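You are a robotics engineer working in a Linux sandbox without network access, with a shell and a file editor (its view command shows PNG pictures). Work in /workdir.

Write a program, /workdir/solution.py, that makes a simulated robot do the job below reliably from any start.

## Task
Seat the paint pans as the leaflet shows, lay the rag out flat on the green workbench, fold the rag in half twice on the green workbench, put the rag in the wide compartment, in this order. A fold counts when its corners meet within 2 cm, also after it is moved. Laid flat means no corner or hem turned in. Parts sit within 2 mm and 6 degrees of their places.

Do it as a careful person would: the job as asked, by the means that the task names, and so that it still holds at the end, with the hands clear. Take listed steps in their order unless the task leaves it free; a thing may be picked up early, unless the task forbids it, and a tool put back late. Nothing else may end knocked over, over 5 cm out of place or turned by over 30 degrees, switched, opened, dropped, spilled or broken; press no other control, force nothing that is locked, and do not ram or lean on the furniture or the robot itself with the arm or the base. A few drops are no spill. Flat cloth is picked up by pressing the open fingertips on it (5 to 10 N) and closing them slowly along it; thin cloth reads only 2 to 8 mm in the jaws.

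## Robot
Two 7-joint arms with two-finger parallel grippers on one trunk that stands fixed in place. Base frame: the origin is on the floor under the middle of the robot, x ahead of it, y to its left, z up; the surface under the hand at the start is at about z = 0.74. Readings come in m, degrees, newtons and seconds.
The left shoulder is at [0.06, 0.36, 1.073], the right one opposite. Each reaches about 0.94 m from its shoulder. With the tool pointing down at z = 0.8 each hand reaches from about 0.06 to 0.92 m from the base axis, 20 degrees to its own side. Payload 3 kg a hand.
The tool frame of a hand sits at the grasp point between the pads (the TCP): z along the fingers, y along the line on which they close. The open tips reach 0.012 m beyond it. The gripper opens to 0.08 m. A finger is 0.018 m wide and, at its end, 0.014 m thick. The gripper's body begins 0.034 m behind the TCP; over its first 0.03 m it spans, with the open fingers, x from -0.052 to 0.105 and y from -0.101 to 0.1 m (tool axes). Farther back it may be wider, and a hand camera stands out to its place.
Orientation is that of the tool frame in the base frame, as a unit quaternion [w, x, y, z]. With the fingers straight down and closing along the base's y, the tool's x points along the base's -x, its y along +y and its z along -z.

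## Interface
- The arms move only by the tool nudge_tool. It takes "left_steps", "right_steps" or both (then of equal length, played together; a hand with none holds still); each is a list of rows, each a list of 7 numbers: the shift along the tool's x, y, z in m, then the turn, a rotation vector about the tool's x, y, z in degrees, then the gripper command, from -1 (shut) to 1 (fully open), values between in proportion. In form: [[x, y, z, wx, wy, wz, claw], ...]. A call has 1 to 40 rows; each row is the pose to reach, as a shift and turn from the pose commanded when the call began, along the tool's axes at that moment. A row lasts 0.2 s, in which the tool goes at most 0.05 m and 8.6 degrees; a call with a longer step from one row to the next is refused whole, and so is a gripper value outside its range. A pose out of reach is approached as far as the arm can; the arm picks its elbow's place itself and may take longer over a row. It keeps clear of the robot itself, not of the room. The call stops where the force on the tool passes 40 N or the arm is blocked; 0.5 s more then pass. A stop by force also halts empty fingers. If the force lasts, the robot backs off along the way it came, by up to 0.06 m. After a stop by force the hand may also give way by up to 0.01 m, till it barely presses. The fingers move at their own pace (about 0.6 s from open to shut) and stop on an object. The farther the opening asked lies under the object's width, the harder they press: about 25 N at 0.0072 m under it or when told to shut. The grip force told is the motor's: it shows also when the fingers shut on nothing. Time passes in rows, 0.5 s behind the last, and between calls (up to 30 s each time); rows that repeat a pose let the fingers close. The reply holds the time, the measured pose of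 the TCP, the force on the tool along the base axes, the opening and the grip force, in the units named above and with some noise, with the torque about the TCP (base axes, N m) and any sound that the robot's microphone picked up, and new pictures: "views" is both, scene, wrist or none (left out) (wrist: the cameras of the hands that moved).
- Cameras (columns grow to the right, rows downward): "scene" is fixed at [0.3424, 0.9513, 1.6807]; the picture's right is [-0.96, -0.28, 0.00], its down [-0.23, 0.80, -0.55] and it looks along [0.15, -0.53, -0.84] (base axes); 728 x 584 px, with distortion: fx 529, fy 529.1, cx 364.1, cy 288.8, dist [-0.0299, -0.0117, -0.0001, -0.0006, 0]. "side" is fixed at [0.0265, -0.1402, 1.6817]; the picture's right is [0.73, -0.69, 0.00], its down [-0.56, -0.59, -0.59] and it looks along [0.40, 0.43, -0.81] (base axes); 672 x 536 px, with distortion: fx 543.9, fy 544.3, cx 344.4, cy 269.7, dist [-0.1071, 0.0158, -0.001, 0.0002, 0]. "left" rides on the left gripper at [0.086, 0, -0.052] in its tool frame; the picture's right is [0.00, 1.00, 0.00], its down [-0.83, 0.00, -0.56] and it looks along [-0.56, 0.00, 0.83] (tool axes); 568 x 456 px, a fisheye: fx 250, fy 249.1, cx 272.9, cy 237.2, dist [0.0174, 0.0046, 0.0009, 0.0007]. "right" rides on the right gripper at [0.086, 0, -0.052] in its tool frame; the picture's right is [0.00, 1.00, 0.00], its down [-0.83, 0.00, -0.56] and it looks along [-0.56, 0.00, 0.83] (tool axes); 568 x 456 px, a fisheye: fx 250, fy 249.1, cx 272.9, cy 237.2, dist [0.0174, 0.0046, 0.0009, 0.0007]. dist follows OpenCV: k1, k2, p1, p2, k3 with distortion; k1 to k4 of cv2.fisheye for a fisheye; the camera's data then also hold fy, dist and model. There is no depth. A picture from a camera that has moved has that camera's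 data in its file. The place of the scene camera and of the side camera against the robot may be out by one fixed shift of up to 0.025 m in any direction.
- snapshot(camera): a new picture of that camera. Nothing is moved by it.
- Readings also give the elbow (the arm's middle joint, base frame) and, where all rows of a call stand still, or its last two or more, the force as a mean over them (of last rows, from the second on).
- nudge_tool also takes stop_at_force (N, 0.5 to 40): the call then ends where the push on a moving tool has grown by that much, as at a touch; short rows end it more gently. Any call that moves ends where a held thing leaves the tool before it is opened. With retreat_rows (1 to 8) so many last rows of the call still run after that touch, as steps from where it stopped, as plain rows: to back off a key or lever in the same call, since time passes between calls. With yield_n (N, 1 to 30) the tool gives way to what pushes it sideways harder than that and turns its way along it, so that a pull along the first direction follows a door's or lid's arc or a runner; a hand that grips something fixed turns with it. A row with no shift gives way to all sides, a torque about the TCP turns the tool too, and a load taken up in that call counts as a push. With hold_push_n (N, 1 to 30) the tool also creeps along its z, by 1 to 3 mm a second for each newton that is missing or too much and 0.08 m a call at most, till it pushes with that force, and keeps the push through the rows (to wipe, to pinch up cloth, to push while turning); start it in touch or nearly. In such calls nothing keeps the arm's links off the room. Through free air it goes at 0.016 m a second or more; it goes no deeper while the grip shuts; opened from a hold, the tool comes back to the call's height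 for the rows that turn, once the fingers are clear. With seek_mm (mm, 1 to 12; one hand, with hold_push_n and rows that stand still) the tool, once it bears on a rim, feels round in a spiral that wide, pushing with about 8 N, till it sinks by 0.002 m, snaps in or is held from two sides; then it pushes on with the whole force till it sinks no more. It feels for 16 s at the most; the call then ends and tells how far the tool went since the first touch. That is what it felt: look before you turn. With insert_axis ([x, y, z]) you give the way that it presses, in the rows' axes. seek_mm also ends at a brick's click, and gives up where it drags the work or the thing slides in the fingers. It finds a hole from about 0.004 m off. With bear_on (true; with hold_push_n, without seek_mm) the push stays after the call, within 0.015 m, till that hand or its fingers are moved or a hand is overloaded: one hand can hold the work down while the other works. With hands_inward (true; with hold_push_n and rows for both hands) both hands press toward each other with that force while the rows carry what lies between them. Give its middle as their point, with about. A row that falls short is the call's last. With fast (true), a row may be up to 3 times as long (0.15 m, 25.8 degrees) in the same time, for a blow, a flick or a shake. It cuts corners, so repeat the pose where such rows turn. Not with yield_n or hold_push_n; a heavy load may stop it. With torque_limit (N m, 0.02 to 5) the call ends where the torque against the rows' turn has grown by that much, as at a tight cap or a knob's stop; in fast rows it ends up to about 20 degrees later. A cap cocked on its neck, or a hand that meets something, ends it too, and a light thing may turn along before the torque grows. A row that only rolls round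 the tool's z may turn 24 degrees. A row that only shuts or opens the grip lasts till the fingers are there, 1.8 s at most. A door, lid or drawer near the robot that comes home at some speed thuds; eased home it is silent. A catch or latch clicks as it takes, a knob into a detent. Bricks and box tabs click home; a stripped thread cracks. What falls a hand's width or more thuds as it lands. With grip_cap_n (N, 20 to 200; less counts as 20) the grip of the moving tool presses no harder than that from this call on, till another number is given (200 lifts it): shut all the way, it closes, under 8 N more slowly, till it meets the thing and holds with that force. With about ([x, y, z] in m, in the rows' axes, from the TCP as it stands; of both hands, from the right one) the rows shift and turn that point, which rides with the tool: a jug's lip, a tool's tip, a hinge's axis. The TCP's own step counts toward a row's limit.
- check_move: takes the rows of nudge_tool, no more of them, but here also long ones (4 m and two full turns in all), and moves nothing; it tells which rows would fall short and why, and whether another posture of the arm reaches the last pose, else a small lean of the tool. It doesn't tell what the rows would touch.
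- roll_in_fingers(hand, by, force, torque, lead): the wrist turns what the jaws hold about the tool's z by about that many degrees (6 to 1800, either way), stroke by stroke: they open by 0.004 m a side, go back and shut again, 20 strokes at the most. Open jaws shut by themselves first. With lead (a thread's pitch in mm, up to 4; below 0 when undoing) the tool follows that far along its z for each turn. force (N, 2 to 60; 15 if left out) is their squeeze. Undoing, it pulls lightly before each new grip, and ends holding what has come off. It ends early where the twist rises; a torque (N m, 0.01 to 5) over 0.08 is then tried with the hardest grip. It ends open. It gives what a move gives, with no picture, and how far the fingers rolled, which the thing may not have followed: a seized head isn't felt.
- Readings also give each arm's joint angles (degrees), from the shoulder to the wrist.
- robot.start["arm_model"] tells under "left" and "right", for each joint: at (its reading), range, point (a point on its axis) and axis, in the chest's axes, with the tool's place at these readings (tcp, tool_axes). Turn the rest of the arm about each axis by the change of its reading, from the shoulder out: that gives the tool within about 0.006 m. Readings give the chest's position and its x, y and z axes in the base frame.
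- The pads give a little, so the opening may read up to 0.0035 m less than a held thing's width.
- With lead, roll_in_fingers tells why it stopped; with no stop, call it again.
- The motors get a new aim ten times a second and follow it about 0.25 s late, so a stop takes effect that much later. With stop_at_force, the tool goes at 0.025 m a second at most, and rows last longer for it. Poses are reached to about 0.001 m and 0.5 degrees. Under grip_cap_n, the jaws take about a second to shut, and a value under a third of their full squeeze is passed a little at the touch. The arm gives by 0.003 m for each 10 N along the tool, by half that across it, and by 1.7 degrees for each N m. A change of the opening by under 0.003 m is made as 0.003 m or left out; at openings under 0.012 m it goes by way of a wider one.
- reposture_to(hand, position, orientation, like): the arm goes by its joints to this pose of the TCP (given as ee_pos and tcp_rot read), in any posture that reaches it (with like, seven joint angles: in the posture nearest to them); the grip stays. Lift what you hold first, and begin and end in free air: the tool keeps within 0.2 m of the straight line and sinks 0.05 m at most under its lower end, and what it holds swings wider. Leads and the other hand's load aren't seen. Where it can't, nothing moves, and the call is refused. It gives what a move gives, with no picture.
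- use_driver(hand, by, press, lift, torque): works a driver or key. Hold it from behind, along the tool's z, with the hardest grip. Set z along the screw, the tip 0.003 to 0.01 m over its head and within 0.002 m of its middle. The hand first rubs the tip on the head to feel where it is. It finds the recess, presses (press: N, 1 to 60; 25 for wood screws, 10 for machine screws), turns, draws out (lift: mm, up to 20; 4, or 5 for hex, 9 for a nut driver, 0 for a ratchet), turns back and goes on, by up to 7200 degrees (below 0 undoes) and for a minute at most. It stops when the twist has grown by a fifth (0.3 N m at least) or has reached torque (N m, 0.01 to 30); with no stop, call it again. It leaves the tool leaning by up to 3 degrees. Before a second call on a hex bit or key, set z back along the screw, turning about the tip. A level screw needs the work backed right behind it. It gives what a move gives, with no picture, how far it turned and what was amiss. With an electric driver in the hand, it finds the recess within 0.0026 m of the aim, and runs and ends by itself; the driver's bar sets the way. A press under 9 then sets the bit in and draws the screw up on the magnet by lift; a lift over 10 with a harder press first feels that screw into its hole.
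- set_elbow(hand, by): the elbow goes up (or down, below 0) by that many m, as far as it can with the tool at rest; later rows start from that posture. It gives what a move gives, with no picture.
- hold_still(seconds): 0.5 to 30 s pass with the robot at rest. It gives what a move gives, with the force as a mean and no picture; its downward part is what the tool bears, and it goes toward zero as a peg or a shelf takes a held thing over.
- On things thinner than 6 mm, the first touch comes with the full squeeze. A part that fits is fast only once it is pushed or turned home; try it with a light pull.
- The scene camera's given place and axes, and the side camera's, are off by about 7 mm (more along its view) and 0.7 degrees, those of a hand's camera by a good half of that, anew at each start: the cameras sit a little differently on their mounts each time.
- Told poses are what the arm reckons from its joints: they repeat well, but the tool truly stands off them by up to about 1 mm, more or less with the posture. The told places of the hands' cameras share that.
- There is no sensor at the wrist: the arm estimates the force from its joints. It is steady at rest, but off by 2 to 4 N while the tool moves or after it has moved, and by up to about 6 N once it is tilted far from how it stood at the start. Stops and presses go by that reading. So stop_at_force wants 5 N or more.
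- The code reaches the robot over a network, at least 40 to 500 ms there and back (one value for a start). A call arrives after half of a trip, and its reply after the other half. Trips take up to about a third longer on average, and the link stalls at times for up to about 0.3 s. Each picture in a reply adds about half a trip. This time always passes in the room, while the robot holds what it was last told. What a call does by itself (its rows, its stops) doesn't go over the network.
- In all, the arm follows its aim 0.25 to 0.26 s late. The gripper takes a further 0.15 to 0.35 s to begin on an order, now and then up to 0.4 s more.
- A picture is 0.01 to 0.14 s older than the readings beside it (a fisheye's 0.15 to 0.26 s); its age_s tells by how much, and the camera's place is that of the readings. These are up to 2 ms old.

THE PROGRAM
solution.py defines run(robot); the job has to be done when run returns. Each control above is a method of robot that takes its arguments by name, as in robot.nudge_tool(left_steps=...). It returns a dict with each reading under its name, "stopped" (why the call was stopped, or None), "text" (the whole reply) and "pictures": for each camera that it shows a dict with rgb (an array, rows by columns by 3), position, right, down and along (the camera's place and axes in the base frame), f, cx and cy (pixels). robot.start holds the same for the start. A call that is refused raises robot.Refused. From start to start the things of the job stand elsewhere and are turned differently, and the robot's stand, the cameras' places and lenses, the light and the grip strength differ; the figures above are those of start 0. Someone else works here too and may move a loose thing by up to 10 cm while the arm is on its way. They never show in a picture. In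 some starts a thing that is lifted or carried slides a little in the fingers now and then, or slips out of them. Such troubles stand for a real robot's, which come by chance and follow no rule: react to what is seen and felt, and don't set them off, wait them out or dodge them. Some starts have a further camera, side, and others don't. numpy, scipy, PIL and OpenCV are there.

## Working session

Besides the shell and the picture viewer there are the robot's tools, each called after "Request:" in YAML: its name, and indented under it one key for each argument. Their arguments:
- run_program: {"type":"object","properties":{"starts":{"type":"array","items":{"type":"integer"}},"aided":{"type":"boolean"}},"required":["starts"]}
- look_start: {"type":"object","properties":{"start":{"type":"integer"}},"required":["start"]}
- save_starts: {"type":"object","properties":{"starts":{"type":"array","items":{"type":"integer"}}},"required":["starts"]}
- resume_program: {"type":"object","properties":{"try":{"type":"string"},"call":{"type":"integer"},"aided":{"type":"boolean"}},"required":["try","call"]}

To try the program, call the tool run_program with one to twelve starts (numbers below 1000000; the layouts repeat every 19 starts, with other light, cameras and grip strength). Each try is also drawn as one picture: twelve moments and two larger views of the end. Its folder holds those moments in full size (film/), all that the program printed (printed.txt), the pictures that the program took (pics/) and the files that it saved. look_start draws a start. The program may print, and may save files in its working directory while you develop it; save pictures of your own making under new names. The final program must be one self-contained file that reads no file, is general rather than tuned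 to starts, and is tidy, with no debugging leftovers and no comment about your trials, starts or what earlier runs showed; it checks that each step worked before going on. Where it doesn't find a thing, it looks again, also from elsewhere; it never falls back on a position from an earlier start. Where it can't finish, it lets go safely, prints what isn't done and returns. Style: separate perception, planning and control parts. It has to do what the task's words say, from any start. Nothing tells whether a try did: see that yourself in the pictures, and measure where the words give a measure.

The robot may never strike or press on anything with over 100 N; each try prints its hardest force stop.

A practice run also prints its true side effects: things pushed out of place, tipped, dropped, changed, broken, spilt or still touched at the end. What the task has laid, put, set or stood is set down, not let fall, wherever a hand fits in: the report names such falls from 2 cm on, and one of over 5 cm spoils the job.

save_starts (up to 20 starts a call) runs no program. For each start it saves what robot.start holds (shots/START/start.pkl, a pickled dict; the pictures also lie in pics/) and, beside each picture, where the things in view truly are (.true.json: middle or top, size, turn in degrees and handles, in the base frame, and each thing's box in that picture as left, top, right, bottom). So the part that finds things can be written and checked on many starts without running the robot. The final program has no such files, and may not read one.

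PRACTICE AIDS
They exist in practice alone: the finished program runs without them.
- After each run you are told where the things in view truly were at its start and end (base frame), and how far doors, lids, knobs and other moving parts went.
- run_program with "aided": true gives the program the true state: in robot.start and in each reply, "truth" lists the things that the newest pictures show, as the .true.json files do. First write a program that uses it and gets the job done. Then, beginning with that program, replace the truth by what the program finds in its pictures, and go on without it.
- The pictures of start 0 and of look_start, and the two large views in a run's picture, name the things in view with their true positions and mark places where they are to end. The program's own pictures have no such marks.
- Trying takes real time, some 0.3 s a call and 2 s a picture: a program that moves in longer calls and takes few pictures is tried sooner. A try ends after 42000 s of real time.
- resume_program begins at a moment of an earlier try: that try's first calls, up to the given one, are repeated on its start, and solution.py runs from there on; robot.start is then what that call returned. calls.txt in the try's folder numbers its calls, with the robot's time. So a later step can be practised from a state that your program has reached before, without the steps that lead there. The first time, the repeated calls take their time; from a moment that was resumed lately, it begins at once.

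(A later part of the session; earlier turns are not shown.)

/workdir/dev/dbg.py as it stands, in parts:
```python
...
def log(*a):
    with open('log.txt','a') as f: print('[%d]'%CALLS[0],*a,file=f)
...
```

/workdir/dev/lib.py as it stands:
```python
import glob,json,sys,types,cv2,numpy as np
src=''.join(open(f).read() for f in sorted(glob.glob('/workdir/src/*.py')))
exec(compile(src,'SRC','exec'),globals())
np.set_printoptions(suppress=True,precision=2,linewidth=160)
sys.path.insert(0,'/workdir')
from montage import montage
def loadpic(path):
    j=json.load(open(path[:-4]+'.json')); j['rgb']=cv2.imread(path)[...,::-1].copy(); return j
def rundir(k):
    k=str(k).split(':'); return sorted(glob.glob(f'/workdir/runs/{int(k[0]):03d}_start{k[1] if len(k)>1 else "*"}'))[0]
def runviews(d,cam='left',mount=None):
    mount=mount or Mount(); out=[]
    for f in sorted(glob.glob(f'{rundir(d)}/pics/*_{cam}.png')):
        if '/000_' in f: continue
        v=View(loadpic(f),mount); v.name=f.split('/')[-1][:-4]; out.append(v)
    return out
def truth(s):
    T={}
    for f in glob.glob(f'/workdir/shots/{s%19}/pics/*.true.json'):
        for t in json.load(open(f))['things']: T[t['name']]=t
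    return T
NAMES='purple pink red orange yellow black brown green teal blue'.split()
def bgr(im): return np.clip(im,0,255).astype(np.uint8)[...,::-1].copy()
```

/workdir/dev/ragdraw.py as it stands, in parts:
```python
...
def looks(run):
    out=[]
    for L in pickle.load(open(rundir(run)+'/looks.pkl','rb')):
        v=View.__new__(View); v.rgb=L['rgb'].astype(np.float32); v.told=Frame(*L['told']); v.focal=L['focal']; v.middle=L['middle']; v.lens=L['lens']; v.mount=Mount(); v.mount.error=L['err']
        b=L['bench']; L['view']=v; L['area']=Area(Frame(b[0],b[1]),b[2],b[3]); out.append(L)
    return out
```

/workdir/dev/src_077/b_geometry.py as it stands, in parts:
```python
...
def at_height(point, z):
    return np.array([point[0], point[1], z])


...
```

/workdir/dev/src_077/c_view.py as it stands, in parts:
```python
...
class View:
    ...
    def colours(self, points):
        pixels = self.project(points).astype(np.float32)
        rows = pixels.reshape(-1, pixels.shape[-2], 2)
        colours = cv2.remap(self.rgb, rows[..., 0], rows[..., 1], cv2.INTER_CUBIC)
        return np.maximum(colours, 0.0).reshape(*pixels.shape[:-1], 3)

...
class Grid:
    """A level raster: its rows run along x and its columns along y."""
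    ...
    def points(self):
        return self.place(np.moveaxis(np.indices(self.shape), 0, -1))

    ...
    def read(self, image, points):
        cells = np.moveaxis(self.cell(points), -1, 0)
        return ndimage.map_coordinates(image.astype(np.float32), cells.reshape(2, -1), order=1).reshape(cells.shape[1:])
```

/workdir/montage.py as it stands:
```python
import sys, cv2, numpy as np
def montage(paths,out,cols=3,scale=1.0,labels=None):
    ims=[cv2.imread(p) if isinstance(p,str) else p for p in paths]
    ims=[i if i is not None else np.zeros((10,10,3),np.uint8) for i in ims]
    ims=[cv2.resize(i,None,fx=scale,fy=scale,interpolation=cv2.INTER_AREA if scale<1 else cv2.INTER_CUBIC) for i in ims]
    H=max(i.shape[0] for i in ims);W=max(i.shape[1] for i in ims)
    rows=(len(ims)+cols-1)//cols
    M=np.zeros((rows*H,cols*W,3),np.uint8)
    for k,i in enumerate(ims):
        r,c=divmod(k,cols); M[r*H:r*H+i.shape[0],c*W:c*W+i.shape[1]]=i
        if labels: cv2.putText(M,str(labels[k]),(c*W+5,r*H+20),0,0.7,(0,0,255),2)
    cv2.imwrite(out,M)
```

```bash
cd /workdir && for s in 106 107 117; do echo "=== $s"; grep -E "look|curls|uncurl|turn out|plan |==" runs/081_start$s/log.txt | grep -v "L2\|L4" | sed -e 's/ t [0-9]*$//' -e 's/ ears / /' -e 's/L1 size //' | cut -c1-130 | awk '{ if ($0 ~ /look/) printf "\n%s", $0; else { sub(/^\[[0-9]*\] +/, ""); printf " | %s", $0 } }' | sed -e 's/ out \[[^]]*\]//' | cut -c1-190; echo; done
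```

```text
=== 106

[15] look 0 0.25 [203 159 199 140]  open 0.24 0.805  | plan hem 0.18
[32] look 1 0.47 [262 261 240 249]  open 0.47 0.767  | plan hem 0.25
[47] look 2 0.89 [302 319 215 307]  open 0.88 0.766  | plan hem 0.25
[63] look 3 0.96 [289 297 310 318]  open 0.96 0.758 OPEN [4 3 5 4] z [ 1 18  1  1] | turn out
[72] look 4 0.97 [290 306 307 317]  open 0.96 0.758 OPEN [9 3 6 3] z [ 1 18  1  1] | turn out
[91] look 5 1.00 [319 312 312 312]  open 1.0 0.758 FLAT [3 2 3 5] z [ 1 18  1  1] | curls est [ 0 14  0  3] true [ 1 18  1  1] | uncurl
[115] look 7 1.00 [319 311 313 313]  open 1.0 0.752 FLAT [3 3 3 6] z [ 1 12  1  1] | curls est [1 9 1 4] true [ 1 12  1  1] | uncurl
[138] look 9 1.00 [319 310 313 313]  open 1.0 0.753 FLAT [3 3 4 6] z [ 1 13  1  1] | curls est [ 1 10  1  3] true [ 1 13  1  1] | uncurl
[161] look 11 1.00 [319 311 312 313]  open 1.0 0.753 FLAT [2 2 3 6] z [ 1 13  1  1] | curls est [1 9 1 3] true [ 1 13  1  1] | uncurl
[184] look 13 1.00 [318 310 313 313]  open 1.0 0.753 FLAT [2 2 4 6] z [ 1 13  1  1] | curls est [1 9 0 3] true [ 1 13  1  1] | uncurl
[207] look 15 1.00 [319 312 313 313]  open 1.0 0.752 FLAT [3 2 3 6] z [ 1 12  1  1] | curls est [1 9 0 4] true [ 1 12  1  1] | uncurl
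[231] look 17 1.00 [319 312 312 313]  open 1.0 0.752 FLAT [3 2 3 6] z [ 1 12  1  1] | curls est [1 9 0 3] true [ 1 12  1  1] | uncurl
[256] look 19 1.00 [319 311 313 313]  open 1.0 0.752 FLAT [3 2 3 6] z [ 1 12  1  1] | curls est [1 8 0 4] true [ 1 12  1  1] | uncurl
[279] look 21 1.00 [319 312 312 313]  open 1.0 0.751 FLAT [2 2 3 5] z [ 1 11  1  1] | curls est [1 9 0 3] true [ 1 11  1  1] | == flat [-1. -0.] | == feel [5.4 5.2 5. ] bench gap 45 x [536 5
[398] look 33 0.37 [184 271 171 279]  open 0.38 0.785  | plan hem 0.16
[415] look 34 0.45 [213 414 191 366] cut open 0.46 0.77  | plan stretch 0.08
[431] look 35 0.49 [293 229 295 234]  open 0.49 0.776  | plan stretch 0.12
[458] look 36 0.48 [244 334 247 316]  open 0.48 0.785  | plan hem 0.45
[473] look 37 0.67 [248 279 281 272]  open 0.65 0.773  | plan hem 0.36
[488] look 38 0.66 [253 278 281 272]  open 0.65 0.773  | plan stretch 0.10
[505] look 39 0.48 [342 255 311 260]  open 0.48 0.77  | plan hem 0.35
[520] look 40 0.63 [177 294 301 298]  open 0.62 0.767  | plan hem 0.31
[535] look 41 0.59 [269 276 271 192]  open 0.57 0.77  | plan stretch 0.16
[552] look 42 0.55 [257 331 245 332]  open 0.56 0.765  | plan hem 0.41
[566] look 43 0.88 [267 296 299 308]  open 0.87 0.766  | plan hem 1.01
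[580] look 44 0.90 [305 297 306 272]  open 0.9 0.768  | plan hem 0.85
[587] look 45 0.90 [306 297 306 270]  open 0.9 0.768  | plan hem 0.17
[594] look 46 0.89 [307 296 306 270]  open 0.9 0.768  | plan hem 0.88
[609] look 47 0.90 [293 304 275 315]  open 0.89 0.769  | plan hem 0.92
[626] look 48 0.92 [298 308 280 315]  open 0.92 0.768  | plan stretch 0.19
[644] look 49 0.44 [186 408 201 429] cut open 0.47 0.762  | plan hem 0.29
[661] look 50 0.44 [431 188 432 184]  open 0.46 0.764  | plan hem 0.22
[676] look 51 0.87 [291 295 275 297]  open 0.87 0.759  | plan hem 0.55
[693] look 52 0.89 [316 317 286 284]  open 0.88 0.758  | plan hem 0.38
[707] look 53 0.82 [277 315 286 293]  open 0.82 0.76  | plan hem 0.28
[723] look 54 0.84 [291 279 320 278]  open 0.83 0.758  | plan hem 0.47 | == UNFINISHED the rag does not lie flat | == DONE gap 282 x [780 508 472 770] y [ 158  133 -147 -131] z [ 1 17  8  1]

=== 107

[17] look 0 0.19 [ 62 192  83 206]  open 0.19 0.816  | plan hem 0.19
[34] look 1 0.32 [161 236 175 258]  open 0.32 0.783  | plan hem 0.52
[51] look 2 0.74 [304 293 274 314]  open 0.74 0.781  | plan hem 0.98
[71] look 3 0.88 [310 277 307 284]  open 0.87 0.757  | plan hem 0.93
[86] look 4 0.93 [310 293 317 297]  open 0.92 0.756  | plan hem 1.01
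[100] look 5 0.93 [316 285 314 296]  open 0.93 0.757  | plan hem 0.97
[115] look 6 0.95 [317 296 319 296]  open 0.95 0.749  | plan hem 1.00
[129] look 7 0.93 [318 297 323 299]  open 0.91 0.756  | plan hem 1.01
[143] look 8 0.95 [321 296 325 297]  open 0.95 0.751  | plan hem 1.00
[157] look 9 0.94 [322 295 325 295]  open 0.93 0.752  | plan hem 0.58
[171] look 10 0.93 [315 297 325 299]  open 0.93 0.756  | plan hem 1.01
[185] look 11 0.94 [320 295 324 298]  open 0.94 0.755  | plan hem 0.91
[200] look 12 0.95 [300 319 289 322]  open 0.96 0.752 OPEN [3 7 5 2] z [1 1 1 1] | plan hem 0.86
[215] look 13 0.89 [302 297 324 307]  open 0.88 0.763  | plan hem 1.04
[231] look 14 0.95 [314 318 303 305]  open 0.95 0.756 OPEN [ 4  7  2 16] z [1 1 2 1] | plan hem 0.91
[246] look 15 0.95 [307 315 318 308]  open 0.95 0.756 OPEN [16  3 15  3] z [1 1 5 1] | plan hem 0.67
[263] look 16 0.96 [315 318 315 299]  open 0.96 0.756 OPEN [16  1  6  2] z [1 1 1 1] | turn out
[274] look 17 0.96 [301 313 318 311]  open 0.96 0.756 OPEN [ 1 18  1  7] z [1 1 1 1] | plan hem 0.40
[288] look 18 0.96 [317 299 309 308]  open 0.96 0.756 OPEN [ 5  1 12  5] z [1 1 1 1] | plan hem 0.98
[304] look 19 0.92 [326 299 292 312]  open 0.92 0.764  | plan hem 0.47
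[318] look 20 0.99 [313 312 317 315]  open 1.0 0.751 WHOLE [ 6  4 16  3] z [1 1 1 1] | turn out
[335] look 21 1.01 [312 316 316 317]  open 1.0 0.752 WHOLE [4 3 3 8] z [1 1 1 1] | turn out | == UNFINISHED the rag does not lie flat | == DONE gap 310 x [753 752 442 438] y [302 -10  -9 298

=== 117

[19] look 0 0.20 [217  77 201  94]  open 0.2 0.808  | plan stretch 0.12
[37] look 1 0.55 [299 288 238 255]  open 0.55 0.781  | plan hem 0.71
[53] look 2 0.97 [299 308 291 298]  open 0.97 0.757  | plan hem 0.99
[68] look 3 0.95 [305 316 299 303]  open 0.95 0.756 OPEN [ 1  4  7 11] z [1 3 1 2] | plan hem 0.93
[82] look 4 0.99 [306 291 315 314]  open 0.97 0.752 OPEN [6 1 2 5] z [1 2 1 1] | turn out
[92] look 5 0.99 [295 298 311 318]  open 0.99 0.751  | plan stretch 0.25
[109] look 6 0.50 [204 460 223 427] cut open 0.52 0.761  | plan hem 0.50
[127] look 7 0.48 [298 301 316 304]  open 0.49 0.763  | plan hem 0.24
[145] look 8 0.48 [411 230 437 237]  open 0.5 0.76  | plan hem 0.20
[163] look 9 0.49 [407 234 432 240]  open 0.5 0.761  | plan inner 3.70
[179] look 10 0.34 [213 236 187 218]  open 0.35 0.786  | plan hem 0.36
[194] look 11 0.51 [250 313 237 308]  open 0.52 0.773  | plan hem 0.34
[212] look 12 0.43 [253 336 245 324]  open 0.44 0.766  | plan hem 0.35
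[228] look 13 0.56 [342 143 311 292]  open 0.57 0.771  | plan hem 0.84
[243] look 14 0.97 [307 308 290 309]  open 0.97 0.756 OPEN [1 1 2 2] z [ 6 16  1  2] | turn out
[252] look 15 0.97 [314 302 294 302]  open 0.95 0.757 OPEN [2 1 3 3] z [ 6 17  1  1] | turn out
[271] look 16 0.97 [310 290 313 317]  open 0.98 0.756 OPEN [2 5 3 2] z [ 6 16  1  2] | plan hem 1.01
[286] look 17 0.99 [315 315 292 312]  open 0.97 0.756 OPEN [3 4 3 3] z [ 1 16  1  2] | turn out
[305] look 18 0.99 [317 290 312 318]  open 0.99 0.755 OPEN [3 3 3 3] z [ 1 15  1  2] | turn out
[322] look 19 0.98 [316 289 309 316]  open 0.98 0.752 OPEN [3 4 3 3] z [ 1 12  1  2] | turn out
[341] look 20 0.98 [316 287 309 317]  open 0.98 0.752 OPEN [3 4 3 3] z [ 1 12  1  2] | plan hem 0.98
[356] look 21 0.98 [317 294 311 311]  open 0.98 0.753 OPEN [4 3 2 5] z [ 1 13  1  1] | turn out | == UNFINISHED the rag does not lie flat | == DONE gap 301 x [350 580 786 563] y [  37 -157  
```

```bash
cd /workdir && cat dev/toppics.py; cat dev/ragdraw.py | head -50; cat dev/curl2.py; ls runs/081_start106 runs/081_start106/pics | head -30
```

```text
# toppics.py cols scale RUN:START first last : rectified views round the point each camera looks at
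exec(open('/workdir/dev/lib.py').read())
cols,scale,k,a,b=int(sys.argv[1]),float(sys.argv[2]),sys.argv[3],int(sys.argv[4]),int(sys.argv[5]); ims=[]
for f in sorted(glob.glob(rundir(k)+'/pics/*_left.png'),key=lambda f:int(f.split('/')[-1].split('_')[0])):
    n=int(f.split('/')[-1].split('_')[0])
    if not a<=n<=b: continue
    v=View(loadpic(f),Mount()); o=v.camera.origin; h=o[2]-.742
    if h>.2: im=bgr(v.colours(Grid(o,.23 if h>.35 else .2,.742,.001 if h>.35 else .001*.2/.23).points()))
    else: im=cv2.resize(cv2.imread(f)[150:340,180:370],(461,461),interpolation=cv2.INTER_CUBIC)
    im=np.ascontiguousarray(cv2.resize(im,(460,460))); cv2.putText(im,str(n),(4,20),0,.7,(0,255,255),2); ims.append(im)
montage(ims,'v/a.png',cols,scale)
def draw(view,cloth,truth=None,label='',half=.26,extra=None):
    c=cloth.middle if cloth.outline is not None else view.camera.origin[:2]
    g=Grid(c,half,cloth.grid.z,.001); im=bgr(view.colours(g.points()))
    P=lambda p: tuple(int(round(v)) for v in g.cell(np.asarray(p))[::-1])
    if cloth.outline is not None:
        for p in cloth.outline[::3]: cv2.circle(im,P(p),0,(255,255,0),-1)
        for k in cloth.corners():
            for s in k.sides: cv2.line(im,P(k.point),P(k.point+.03*s),(0,0,255),1)
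            cv2.putText(im,'%.2f'%k.trust,P(k.point-.02*k.inward+[0,-.015]),0,.55,(0,255,255),2)
    if truth is not None:
        for i,t in enumerate(truth):
            q=view.on_plane(view.project(np.array(t)),Frame.level([0,0,g.z],0))
            cv2.circle(im,P(q),4,(255,0,255),-1); cv2.putText(im,'%d:%d'%(i,round((t[2]-.74)*1e3)),P(q+[.018,0,0]),0,.45,(255,0,255),1)
    for p,col in extra or []: cv2.circle(im,P(p),7,col,2)
    cv2.putText(im,label,(4,18),0,.6,(255,255,255),2)
    return im[::-1,::-1].copy() if False else im
import pickle
def looks(run):
    out=[]
    for L in pickle.load(open(rundir(run)+'/looks.pkl','rb')):
        v=View.__new__(View); v.rgb=L['rgb'].astype(np.float32); v.told=Frame(*L['told']); v.focal=L['focal']; v.middle=L['middle']; v.lens=L['lens']; v.mount=Mount(); v.mount.error=L['err']
        b=L['bench']; L['view']=v; L['area']=Area(Frame(b[0],b[1]),b[2],b[3]); out.append(L)
    return out
exec(open('/workdir/dev/lib.py').read()); exec(open('/workdir/dev/ragdraw.py').read())
ims=[]
for d in sorted(glob.glob('/workdir/runs/070_start*')):
    s=d.split('start')[-1]
    try: Ls=looks(f'70:{s}')
    except Exception: continue
    for i,L in enumerate(Ls):
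        if L['tag']!='other': continue
        c=Cloth(Ls[i-1]['view'],L['area']); T=L['truth'][0]
        for k in c.box():
            t=T[np.linalg.norm(T[:,:2]-k,axis=1).argmin()]; tz=(t[2]-.74)*1e3; e=c.tip_height(k,L['view'])*1e3
            if tz>7.5 and e<8.5 or e>4.5 and tz<4:
                g=Grid(at_height(k,.742),.04,.742,.0004).points()
                im=np.hstack([np.clip(v.colours(g),0,255).astype(np.uint8) for v in (c.view,L['view'])])
                im=np.ascontiguousarray(im); cv2.putText(im,f'{s}/{i} est {e:.0f} true {tz:.0f}',(3,14),0,.5,(255,255,0),1); ims.append(im)
montage(ims,'v/a.png',4,1.0)
runs/081_start106:
calls.txt
film
film.png
log.txt
looks.pkl
pics
printed.txt
solution.py

runs/081_start106/pics:
000_left.json
000_left.png
000_right.json
000_right.png
000_scene.json
000_scene.png
000_side.json
000_side.png
003_left.json
003_left.png
006_left.json
006_left.png
008_left.json
008_left.png
011_left.json
011_left.png
013_left.json
013_left.png
016_left.json
```

```bash
cd /workdir && cat > /tmp/crop.py <<'E'
exec(open('/workdir/dev/lib.py').read()); exec(open('/workdir/dev/ragdraw.py').read())
ims=[]
for a in sys.argv[1:]:
    run,idx,k=a.split('/'); Ls=looks(run)
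    for i in map(int,idx.split(',')):
        L=Ls[i]; t=L['truth'][0][int(k)]
        g=Grid(at_height(t,.742),.06,.742,.0004).points()
        im=np.ascontiguousarray(bgr(L['view'].colours(g))); cv2.putText(im,f"{run}/{i} z{(t[2]-.74)*1e3:.0f}",(3,14),0,.5,(255,255,0),1); cv2.circle(im,(150,150),2,(255,0,255),-1); ims.append(im)
montage(ims,'v/a.png',5,1.0)
E
python /tmp/crop.py 81:106/3,4,5,6,7,8,9,10,21,22/1 81:117/17,18,19,20,21/1
```

```text
(no output)
```

View /workdir/v/a.png

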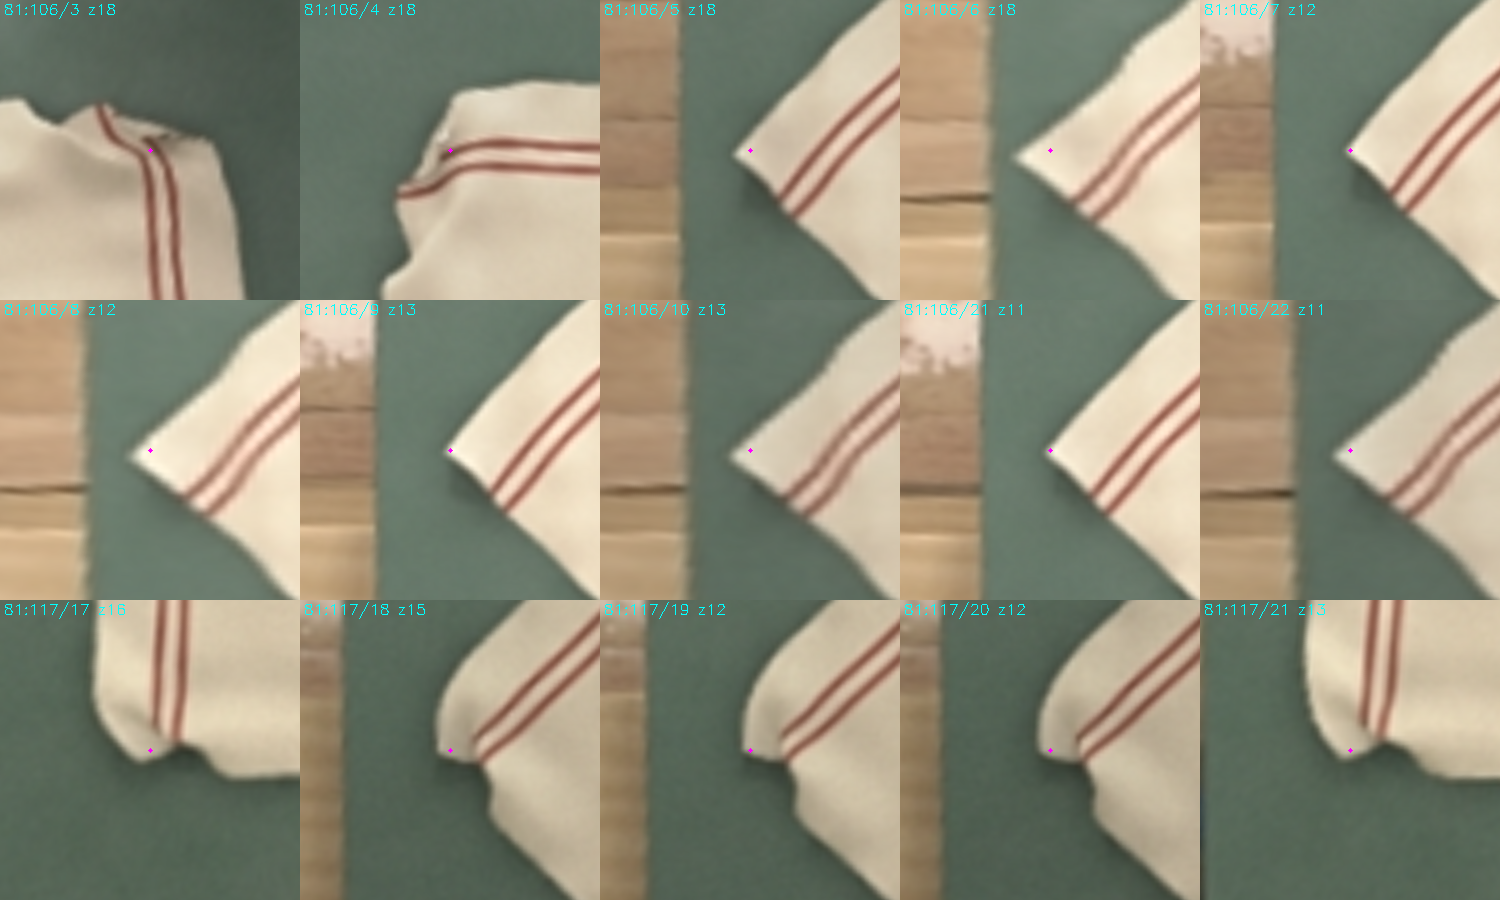

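```bash
cd /workdir && for d in runs/05[89]_start* runs/070_start* runs/07[4-6]_start* runs/08[01]_start*; do [ -f $d/log.txt ] && grep -B1 -A1 "take True left" $d/log.txt | grep -v "^--" | awk -v d=$(basename $d) '/L4/ && !/stowed/ {match($0,/gap [0-9]+/); g=substr($0,RSTART,RLENGTH)} /take True left/ {print d, g, "w", $NF}'; done | sort -k3 -n | awk '{printf "%s g%s w%s; ", $1,$3,$5} END {print ""}' | sed 's/_start/:/g'; head -3 runs/081_start106/calls.txt; sed -n 350,362p runs/081_start106/calls.txt | cut -c1-250
```

```text
075:93 g6.8 w; 081:104 g7 w6.2; 059:63 g10 w6.8; 059:59 g12 w7.2; 059:69 g12 w7.0; 081:116 g12 w4.4; 058:54 g13 w6.5; 059:61 g14 w5.0; 058:52 g15 w7.7; 070:76 g15 w7.5; 070:90 g15 w7.0; 058:45 g16 w6.4; 058:51 g16 w4.9; 059:57 g16 w6.0; 059:58 g16 w7.0; 059:66 g17 w6.6; 059:67 g17 w6.3; 059:74 g17 w7.0; 070:77 g17 w6.5; 070:81 g17 w6.2; 058:43 g18 w6.8; 058:55 g18 w7.0; 059:64 g18 w6.3; 058:46 g19 w4.4; 058:50 g19 w7.3; 070:85 g19 w4.3; 070:94 g19 w5.0; 081:113 g19 w7.6; 070:88 g20 w7.0; 080:106 g20 w7.7; 058:38 g22 w5.0; 058:41 g23 w6.3; 058:56 g24 w7.0; 081:112 g25 w6.2; 081:114 g34 w6.5; 058:47 g35 w7.9; 059:68 g36 w6.8; 081:106 g44 w7.4; 059:71 g53 w7.8; 070:84 g62 w7.5; 
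1 1.8 s nudge_tool
2 4.2 s nudge_tool
3 4.3 s snapshot
350 742.1 s snapshot
351 745.2 s nudge_tool
352 748.2 s nudge_tool
353 750.2 s nudge_tool
354 753.1 s nudge_tool
355 754.5 s nudge_tool
356 759.3 s nudge_tool
357 765.9 s nudge_tool
358 772.0 s nudge_tool
359 774.2 s nudge_tool
360 775.4 s nudge_tool
361 780.5 s nudge_tool
362 780.6 s snapshot
```

```bash
cd /workdir && cat > /tmp/chain2.py <<'E'
import re,glob,sys
for d in sorted(sum([glob.glob('/workdir/runs/%s_start*'%r) for r in sys.argv[1:]],[])):
    try: L=open(d+'/log.txt').read().split('\n')
    except: continue
    cur=None; last=None; nun=0
    for ln in L:
        if ' L1 ' in ln: last=ln
        if 'uncurl' in ln or 'turn out' in ln: nun+=1
        if '== flat' in ln:
            if cur: print(cur)
            z=re.search(r'(FLAT|WHOLE|OPEN) (\[.*?\]) z (\[.*?\])',last); cur='%s %s z%s gaps%s mends%d |'%(d.split('/')[-1].replace('_start',':'),ln.split(']')[0][1:],z and z.group(3),z and z.group(2),nun); nun=0
        elif cur:
            g=re.search(r'gap (\d+).* z (\[.*?\])',ln)
            if ' L2 ' in ln and 'S' not in cur.split('|')[1] and g: cur+=' S%s%s'%(g.group(1),g.group(2))
            elif 'tips padc' in ln: cur+=' P%s%s tips%s'%(g.group(1),g.group(2),re.search(r'padc (\[.*?\])',ln).group(1))
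            elif 'tips close' in ln: cur+=' B%s tips%s'%(g.group(1),re.search(r'close (\[.*?\])',ln).group(1))
            elif 'SETBACK' in ln: cur+=' !'+ln.split('SETBACK')[1][:28]
    if cur: print(cur)
E
python /tmp/chain2.py 070 075 076 081 | sed 's/  */ /g'
```

```text
070:76 370 z[1 1 1 1] gaps[2 4 5 2] mends3 | ! the rag is not folded
070:76 385 z[1 1 1 1] gaps[3 4 5 1] mends0 | S6[1 1 2 3] P13[6 1 2 5] tips[13 9] ! the folded rag could not be
070:76 556 z[1 1 1 1] gaps[4 3 3 3] mends1 | S9[3 3 1 2] P23[3 5 6 2] tips[27 22] ! the corners of the folded r
070:76 780 z[4 1 1 1] gaps[3 4 2 1] mends1 | S5[1 2 5 3] P10[11 11 3 1] tips[12 4] B14 tips[17 12] ! the rag is in the compartme
070:77 446 z[1 3 1 9] gaps[1 2 5 4] mends1 | S8[6 9 5 1] P8[5 3 4 1] tips[18 12] B15 tips[22 17] ! the rag is in the compartme
070:81 481 z[2 1 1 1] gaps[2 3 6 8] mends0 | S19[4 1 1 3] ! the second fold is not true
070:81 587 z[2 1 1 1] gaps[5 7 4 5] mends0 | S7[4 1 1 1] P11[3 1 9 7] tips[9 4] B10 tips[12 8] ! the rag is in the compartme
070:84 333 z[1 1 1 1] gaps[4 5 4 5] mends1 | S5[3 1 2 3] P19[3 1 7 5] tips[27 32] ! the corners of the folded r
070:84 510 z[ 1 9 1 20] gaps[4 2 6 4] mends0 | ! the rag is not folded
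070:84 565 z[ 1 10 1 5] gaps[2 1 7 1] mends0 | S13[ 1 12 2 1] P62[5 4 2 1] tips[9 7] B61 tips[22 15] ! the rag is in the compartme
070:85 298 z[1 2 4 1] gaps[5 3 2 4] mends2 | ! the rag is not folded
070:85 593 z[3 7 1 1] gaps[5 3 4 4] mends11 | S8[1 1 6 2] P13[12 1 5 14] tips[22 7] B15 tips[21 8] ! the rag is in the compartme
070:88 546 z[1 8 1 2] gaps[2 5 4 5] mends8 | S10[ 2 10 1 1] P15[7 6 1 9] tips[19 9] B17 tips[28 8] ! the rag is in the compartme
070:90 286 z[6 2 1 1] gaps[5 1 0 2] mends0 | S7[8 1 2 2] ! the second fold is not true
070:90 385 z[1 2 6 1] gaps[1 1 3 1] mends0 | S8[3 1 7 3] P11[1 6 2 3] tips[11 10] B19 tips[20 12] ! the rag is in the compartme
070:93 300 z[1 1 1 2] gaps[4 4 2 5] mends2 | ! the rag is not folded
070:93 340 z[1 1 1 2] gaps[4 2 5 2] mends1 | ! the rag is not folded
070:93 499 z[1 1 1 1] gaps[3 2 6 3] mends9 | ! the rag is not folded
070:93 530 z[1 1 1 1] gaps[3 2 4 3] mends1 | S6[5 3 1 3] P9[3 1 5 4] tips[9 7] ! the folded rag could not be
070:94 404 z[2 1 1 1] gaps[3 3 2 7] mends5 | ! the rag is not folded
070:94 418 z[1 1 1 1] gaps[3 2 6 3] mends0 | S6[7 3 1 5] P7[4 6 7 3] tips[9 9] B21 tips[24 20] ! the rag is in the compartme
075:93 616 z[1 1 1 1] gaps[6 4 2 5] mends22 | S6[1 6 7 1]
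081:100 95 z[5 4 1 1] gaps[4 4 2 3] mends1 | S8[7 6 1 3] P12[2 2 1 5] tips[25 7] ! the corners of the folded r
081:100 234 z[ 4 5 1 12] gaps[4 3 4 3] mends0 | S16[ 2 1 1 14] P9[2 1 8 4] tips[15 9] ! the corners of the folded r
081:104 67 z[3 7 1 1] gaps[0 3 5 4] mends0 | S26[4 7 1 2] P24[3 4 6 1] tips[29 26] ! the corners of the folded r
081:104 226 z[1 1 4 6] gaps[4 5 1 6] mends1 | S12[ 1 11 14 10] P7[9 4 5 6] tips[9 4] B8 tips[14 9] ! the rag is in the compartme
081:106 281 z[ 1 11 1 1] gaps[2 2 3 5] mends10 | S15[ 1 14 10 7] P45[6 4 5 3] tips[16 15] B44 tips[18 11] ! the rag is in the compartme
081:111 65 z[1 1 1 3] gaps[1 2 2 4] mends0 | S6[2 3 1 1] P19[ 8 3 1 16] tips[30 20] ! the corners of the folded r
081:111 187 z[8 1 1 1] gaps[2 0 3 5] mends0 | S9[10 1 1 3] P10[ 5 10 1 2] tips[11 4] ! the corners of the folded r
081:112 125 z[2 4 1 1] gaps[4 3 3 2] mends1 | S6[6 1 1 1] P14[ 4 1 9 12] tips[19 10] ! the corners of the folded r
081:112 270 z[3 5 7 1] gaps[1 4 6 1] mends2 | S9[3 1 1 1] P13[ 5 2 11 11] tips[19 12] B14 tips[21 11]
081:113 155 z[8 1 1 3] gaps[2 4 4 4] mends3 | S8[1 5 2 1] ! the rag is not folded a sec
081:113 341 z[1 1 2 1] gaps[3 7 2 3] mends1 | S7[2 1 1 2] P15[8 8 1 2] tips[22 16] B15 tips[25 15] ! the rag is in the compartme
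081:114 166 z[1 8 2 3] gaps[3 3 5 1] mends0 | S9[3 9 3 1] P13[ 6 4 1 10] tips[18 10] ! the corners of the folded r
081:114 275 z[1 1 1 1] gaps[4 6 2 2] mends0 | S4[2 1 1 1] P30[3 7 9 2] tips[29 3] B31 tips[31 35] ! the rag is in the compartme
081:115 98 z[1 1 1 1] gaps[5 2 1 4] mends0 | S9[3 1 1 3] P17[4 7 1 3] tips[23 19] ! the corners of the folded r
081:115 340 z[2 2 2 1] gaps[4 6 3 1] mends2 | S4[1 1 3 1] P15[14 1 3 12] tips[21 3] ! the corners of the folded r
081:116 110 z[1 1 2 1] gaps[4 3 1 4] mends0 | S8[1 1 4 1] P9[6 1 3 4] tips[9 7] B8 tips[13 6]
081:118 98 z[1 1 1 1] gaps[6 5 5 4] mends1 | S8[1 4 8 6] P24[1 3 5 8] tips[30 25] ! the corners of the folded r
081:118 255 z[1 1 5 8] gaps[3 4 3 4] mends4 | S8[2 7 9 9] P8[9 3 4 6] tips[13 10] ! the corners of the folded r
```

```bash
cd /workdir && cat > /tmp/chain3.py <<'E'
import re,glob,sys,numpy as np
rows=[]; est=[]
def arr(s): return np.array(s.strip('[]').split(),float)
for d in sorted(sum([glob.glob('/workdir/runs/%s_start*'%r) for r in sys.argv[1:]],[])):
    try: L=open(d+'/log.txt').read().split('\n')
    except: continue
    S=None
    for ln in L:
        m=re.search(r'curls est (\[.*?\]) true (\[.*?\])',ln)
        if m and '081' in d: est+=list(zip(arr(m.group(1)),arr(m.group(2))))
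        g=re.search(r'gap (\d+) x (\[.*?\]) y (\[.*?\]) z (\[.*?\])',ln)
        if '== flat' in ln: S=None; P=None
        if g and ' L2 ' in ln and S is None: S=np.array([arr(g.group(k)) for k in (2,3,4)]).T
        if g and ' L4 ' in ln and S is not None:
            P=np.array([arr(g.group(k)) for k in (2,3,4)]).T
            r=np.argsort(S[:,1]); R=r[:2][np.argsort(-S[r[:2],2])]; Lf=r[2:][np.argsort(-S[r[2:],2])]
            rows.append((S[R[0],2],'%s %s R(c%d) z%s dxy%.0f L z%s dxy%.0f -> %s z%s'%(d.split('/')[-1].replace('_start',':'),ln.split(']')[0][1:],R[0],S[R,2].astype(int),np.linalg.norm((S[R[0]]-S[R[1]])[:2]),S[Lf,2].astype(int),np.linalg.norm((S[Lf[0]]-S[Lf[1]])[:2]),g.group(1),P[[*R,*Lf],2].astype(int)))); S=None
for r in sorted(rows)[-26:]: print(r[1])
print(len(rows),[r[1].split('-> ')[1].split()[0] for r in sorted(rows)[:-26]])
e=np.array(est); 
for t in range(0,22,2): print(t,sorted(e[(e[:,1]>=t)&(e[:,1]<t+2),0].astype(int).tolist()) if t>2 else np.bincount(np.clip(e[(e[:,1]>=t)&(e[:,1]<t+2),0].astype(int),0,99)))
E
python /tmp/chain3.py 058 059 070 081
```

```text
058:54 299 R(c3) z[4 1] dxy1 L z[3 1] dxy6 -> 9 z[4 7 3 1]
058:55 542 R(c1) z[4 1] dxy16 L z[10  1] dxy1 -> 18 z[ 2 16  4  1]
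059:68 164 R(c0) z[4 1] dxy4 L z[1 1] dxy11 -> 34 z[ 2 25  1  1]
070:81 515 R(c0) z[4 1] dxy18 L z[3 1] dxy19 -> 36 z[ 1 12  2  1]
059:64 412 R(c0) z[5 3] dxy4 L z[2 1] dxy6 -> 14 z[4 7 2 1]
058:46 358 R(c2) z[7 4] dxy5 L z[1 1] dxy13 -> 17 z[4 6 1 1]
059:69 141 R(c2) z[7 1] dxy5 L z[3 1] dxy7 -> 9 z[3 8 2 1]
070:90 419 R(c2) z[7 1] dxy2 L z[3 3] dxy8 -> 12 z[2 6 3 1]
081:100 129 R(c0) z[7 3] dxy6 L z[6 1] dxy6 -> 11 z[2 5 2 1]
081:104 101 R(c1) z[7 1] dxy26 L z[4 2] dxy8 -> 25 z[4 6 3 1]
058:50 329 R(c3) z[8 1] dxy3 L z[3 1] dxy4 -> 8 z[5 8 4 1]
059:67 223 R(c2) z[8 6] dxy5 L z[6 1] dxy7 -> 17 z[1 6 1 1]
081:118 132 R(c2) z[8 6] dxy1 L z[4 1] dxy7 -> 20 z[5 8 2 1]
058:43 469 R(c1) z[9 1] dxy4 L z[1 1] dxy4 -> 15 z[ 3 10  2  1]
058:52 429 R(c1) z[9 1] dxy5 L z[3 1] dxy5 -> 15 z[1 6 3 1]
059:74 185 R(c3) z[9 1] dxy5 L z[6 1] dxy5 -> 136 z[ 4 14  7  1]
070:77 480 R(c1) z[9 6] dxy3 L z[5 1] dxy6 -> 7 z[4 6 4 1]
081:118 292 R(c3) z[9 2] dxy4 L z[9 7] dxy4 -> 9 z[ 7 11  5  4]
081:104 262 R(c3) z[10  1] dxy7 L z[14 11] dxy2 -> 7 z[ 6 10  6  4]
081:111 221 R(c0) z[10  1] dxy2 L z[3 1] dxy4 -> 8 z[3 9 2 1]
070:84 599 R(c1) z[12  1] dxy7 L z[2 1] dxy6 -> 60 z[ 9 10  4  1]
081:100 268 R(c3) z[14  1] dxy9 L z[2 1] dxy6 -> 17 z[ 4 17  2  1]
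081:106 317 R(c1) z[14  1] dxy7 L z[10  7] dxy6 -> 48 z[ 4 21  4  2]
059:57 155 R(c3) z[16  1] dxy7 L z[1 1] dxy6 -> 15 z[ 1 13  1  2]
058:52 324 R(c3) z[20  1] dxy6 L z[13  1] dxy3 -> 73 z[ 5  6 13  1]
059:71 402 R(c1) z[20  1] dxy10 L z[4 1] dxy3 -> 57 z[ 3 25  3  1]
58 ['14', '30', '16', '56', '13', '14', '15', '29', '16', '8', '8', '31', '11', '14', '10', '18', '17', '11', '16', '17', '133', '23', '16', '11', '13', '23', '20', '9', '7', '12', '16', '11']
0 [27 31  8  8  4]
2 [0 4 7 3 1]
4 [2, 2, 2, 3, 3, 3, 3, 3, 4, 4, 5, 5]
6 [3, 4, 4, 4, 4, 5]
8 [3, 4, 5, 5]
10 [6, 6, 7, 9]
12 [5, 8, 9, 9, 9, 9, 9, 10]
14 [8]
16 [12, 12, 14]
18 [14]
20 []
```

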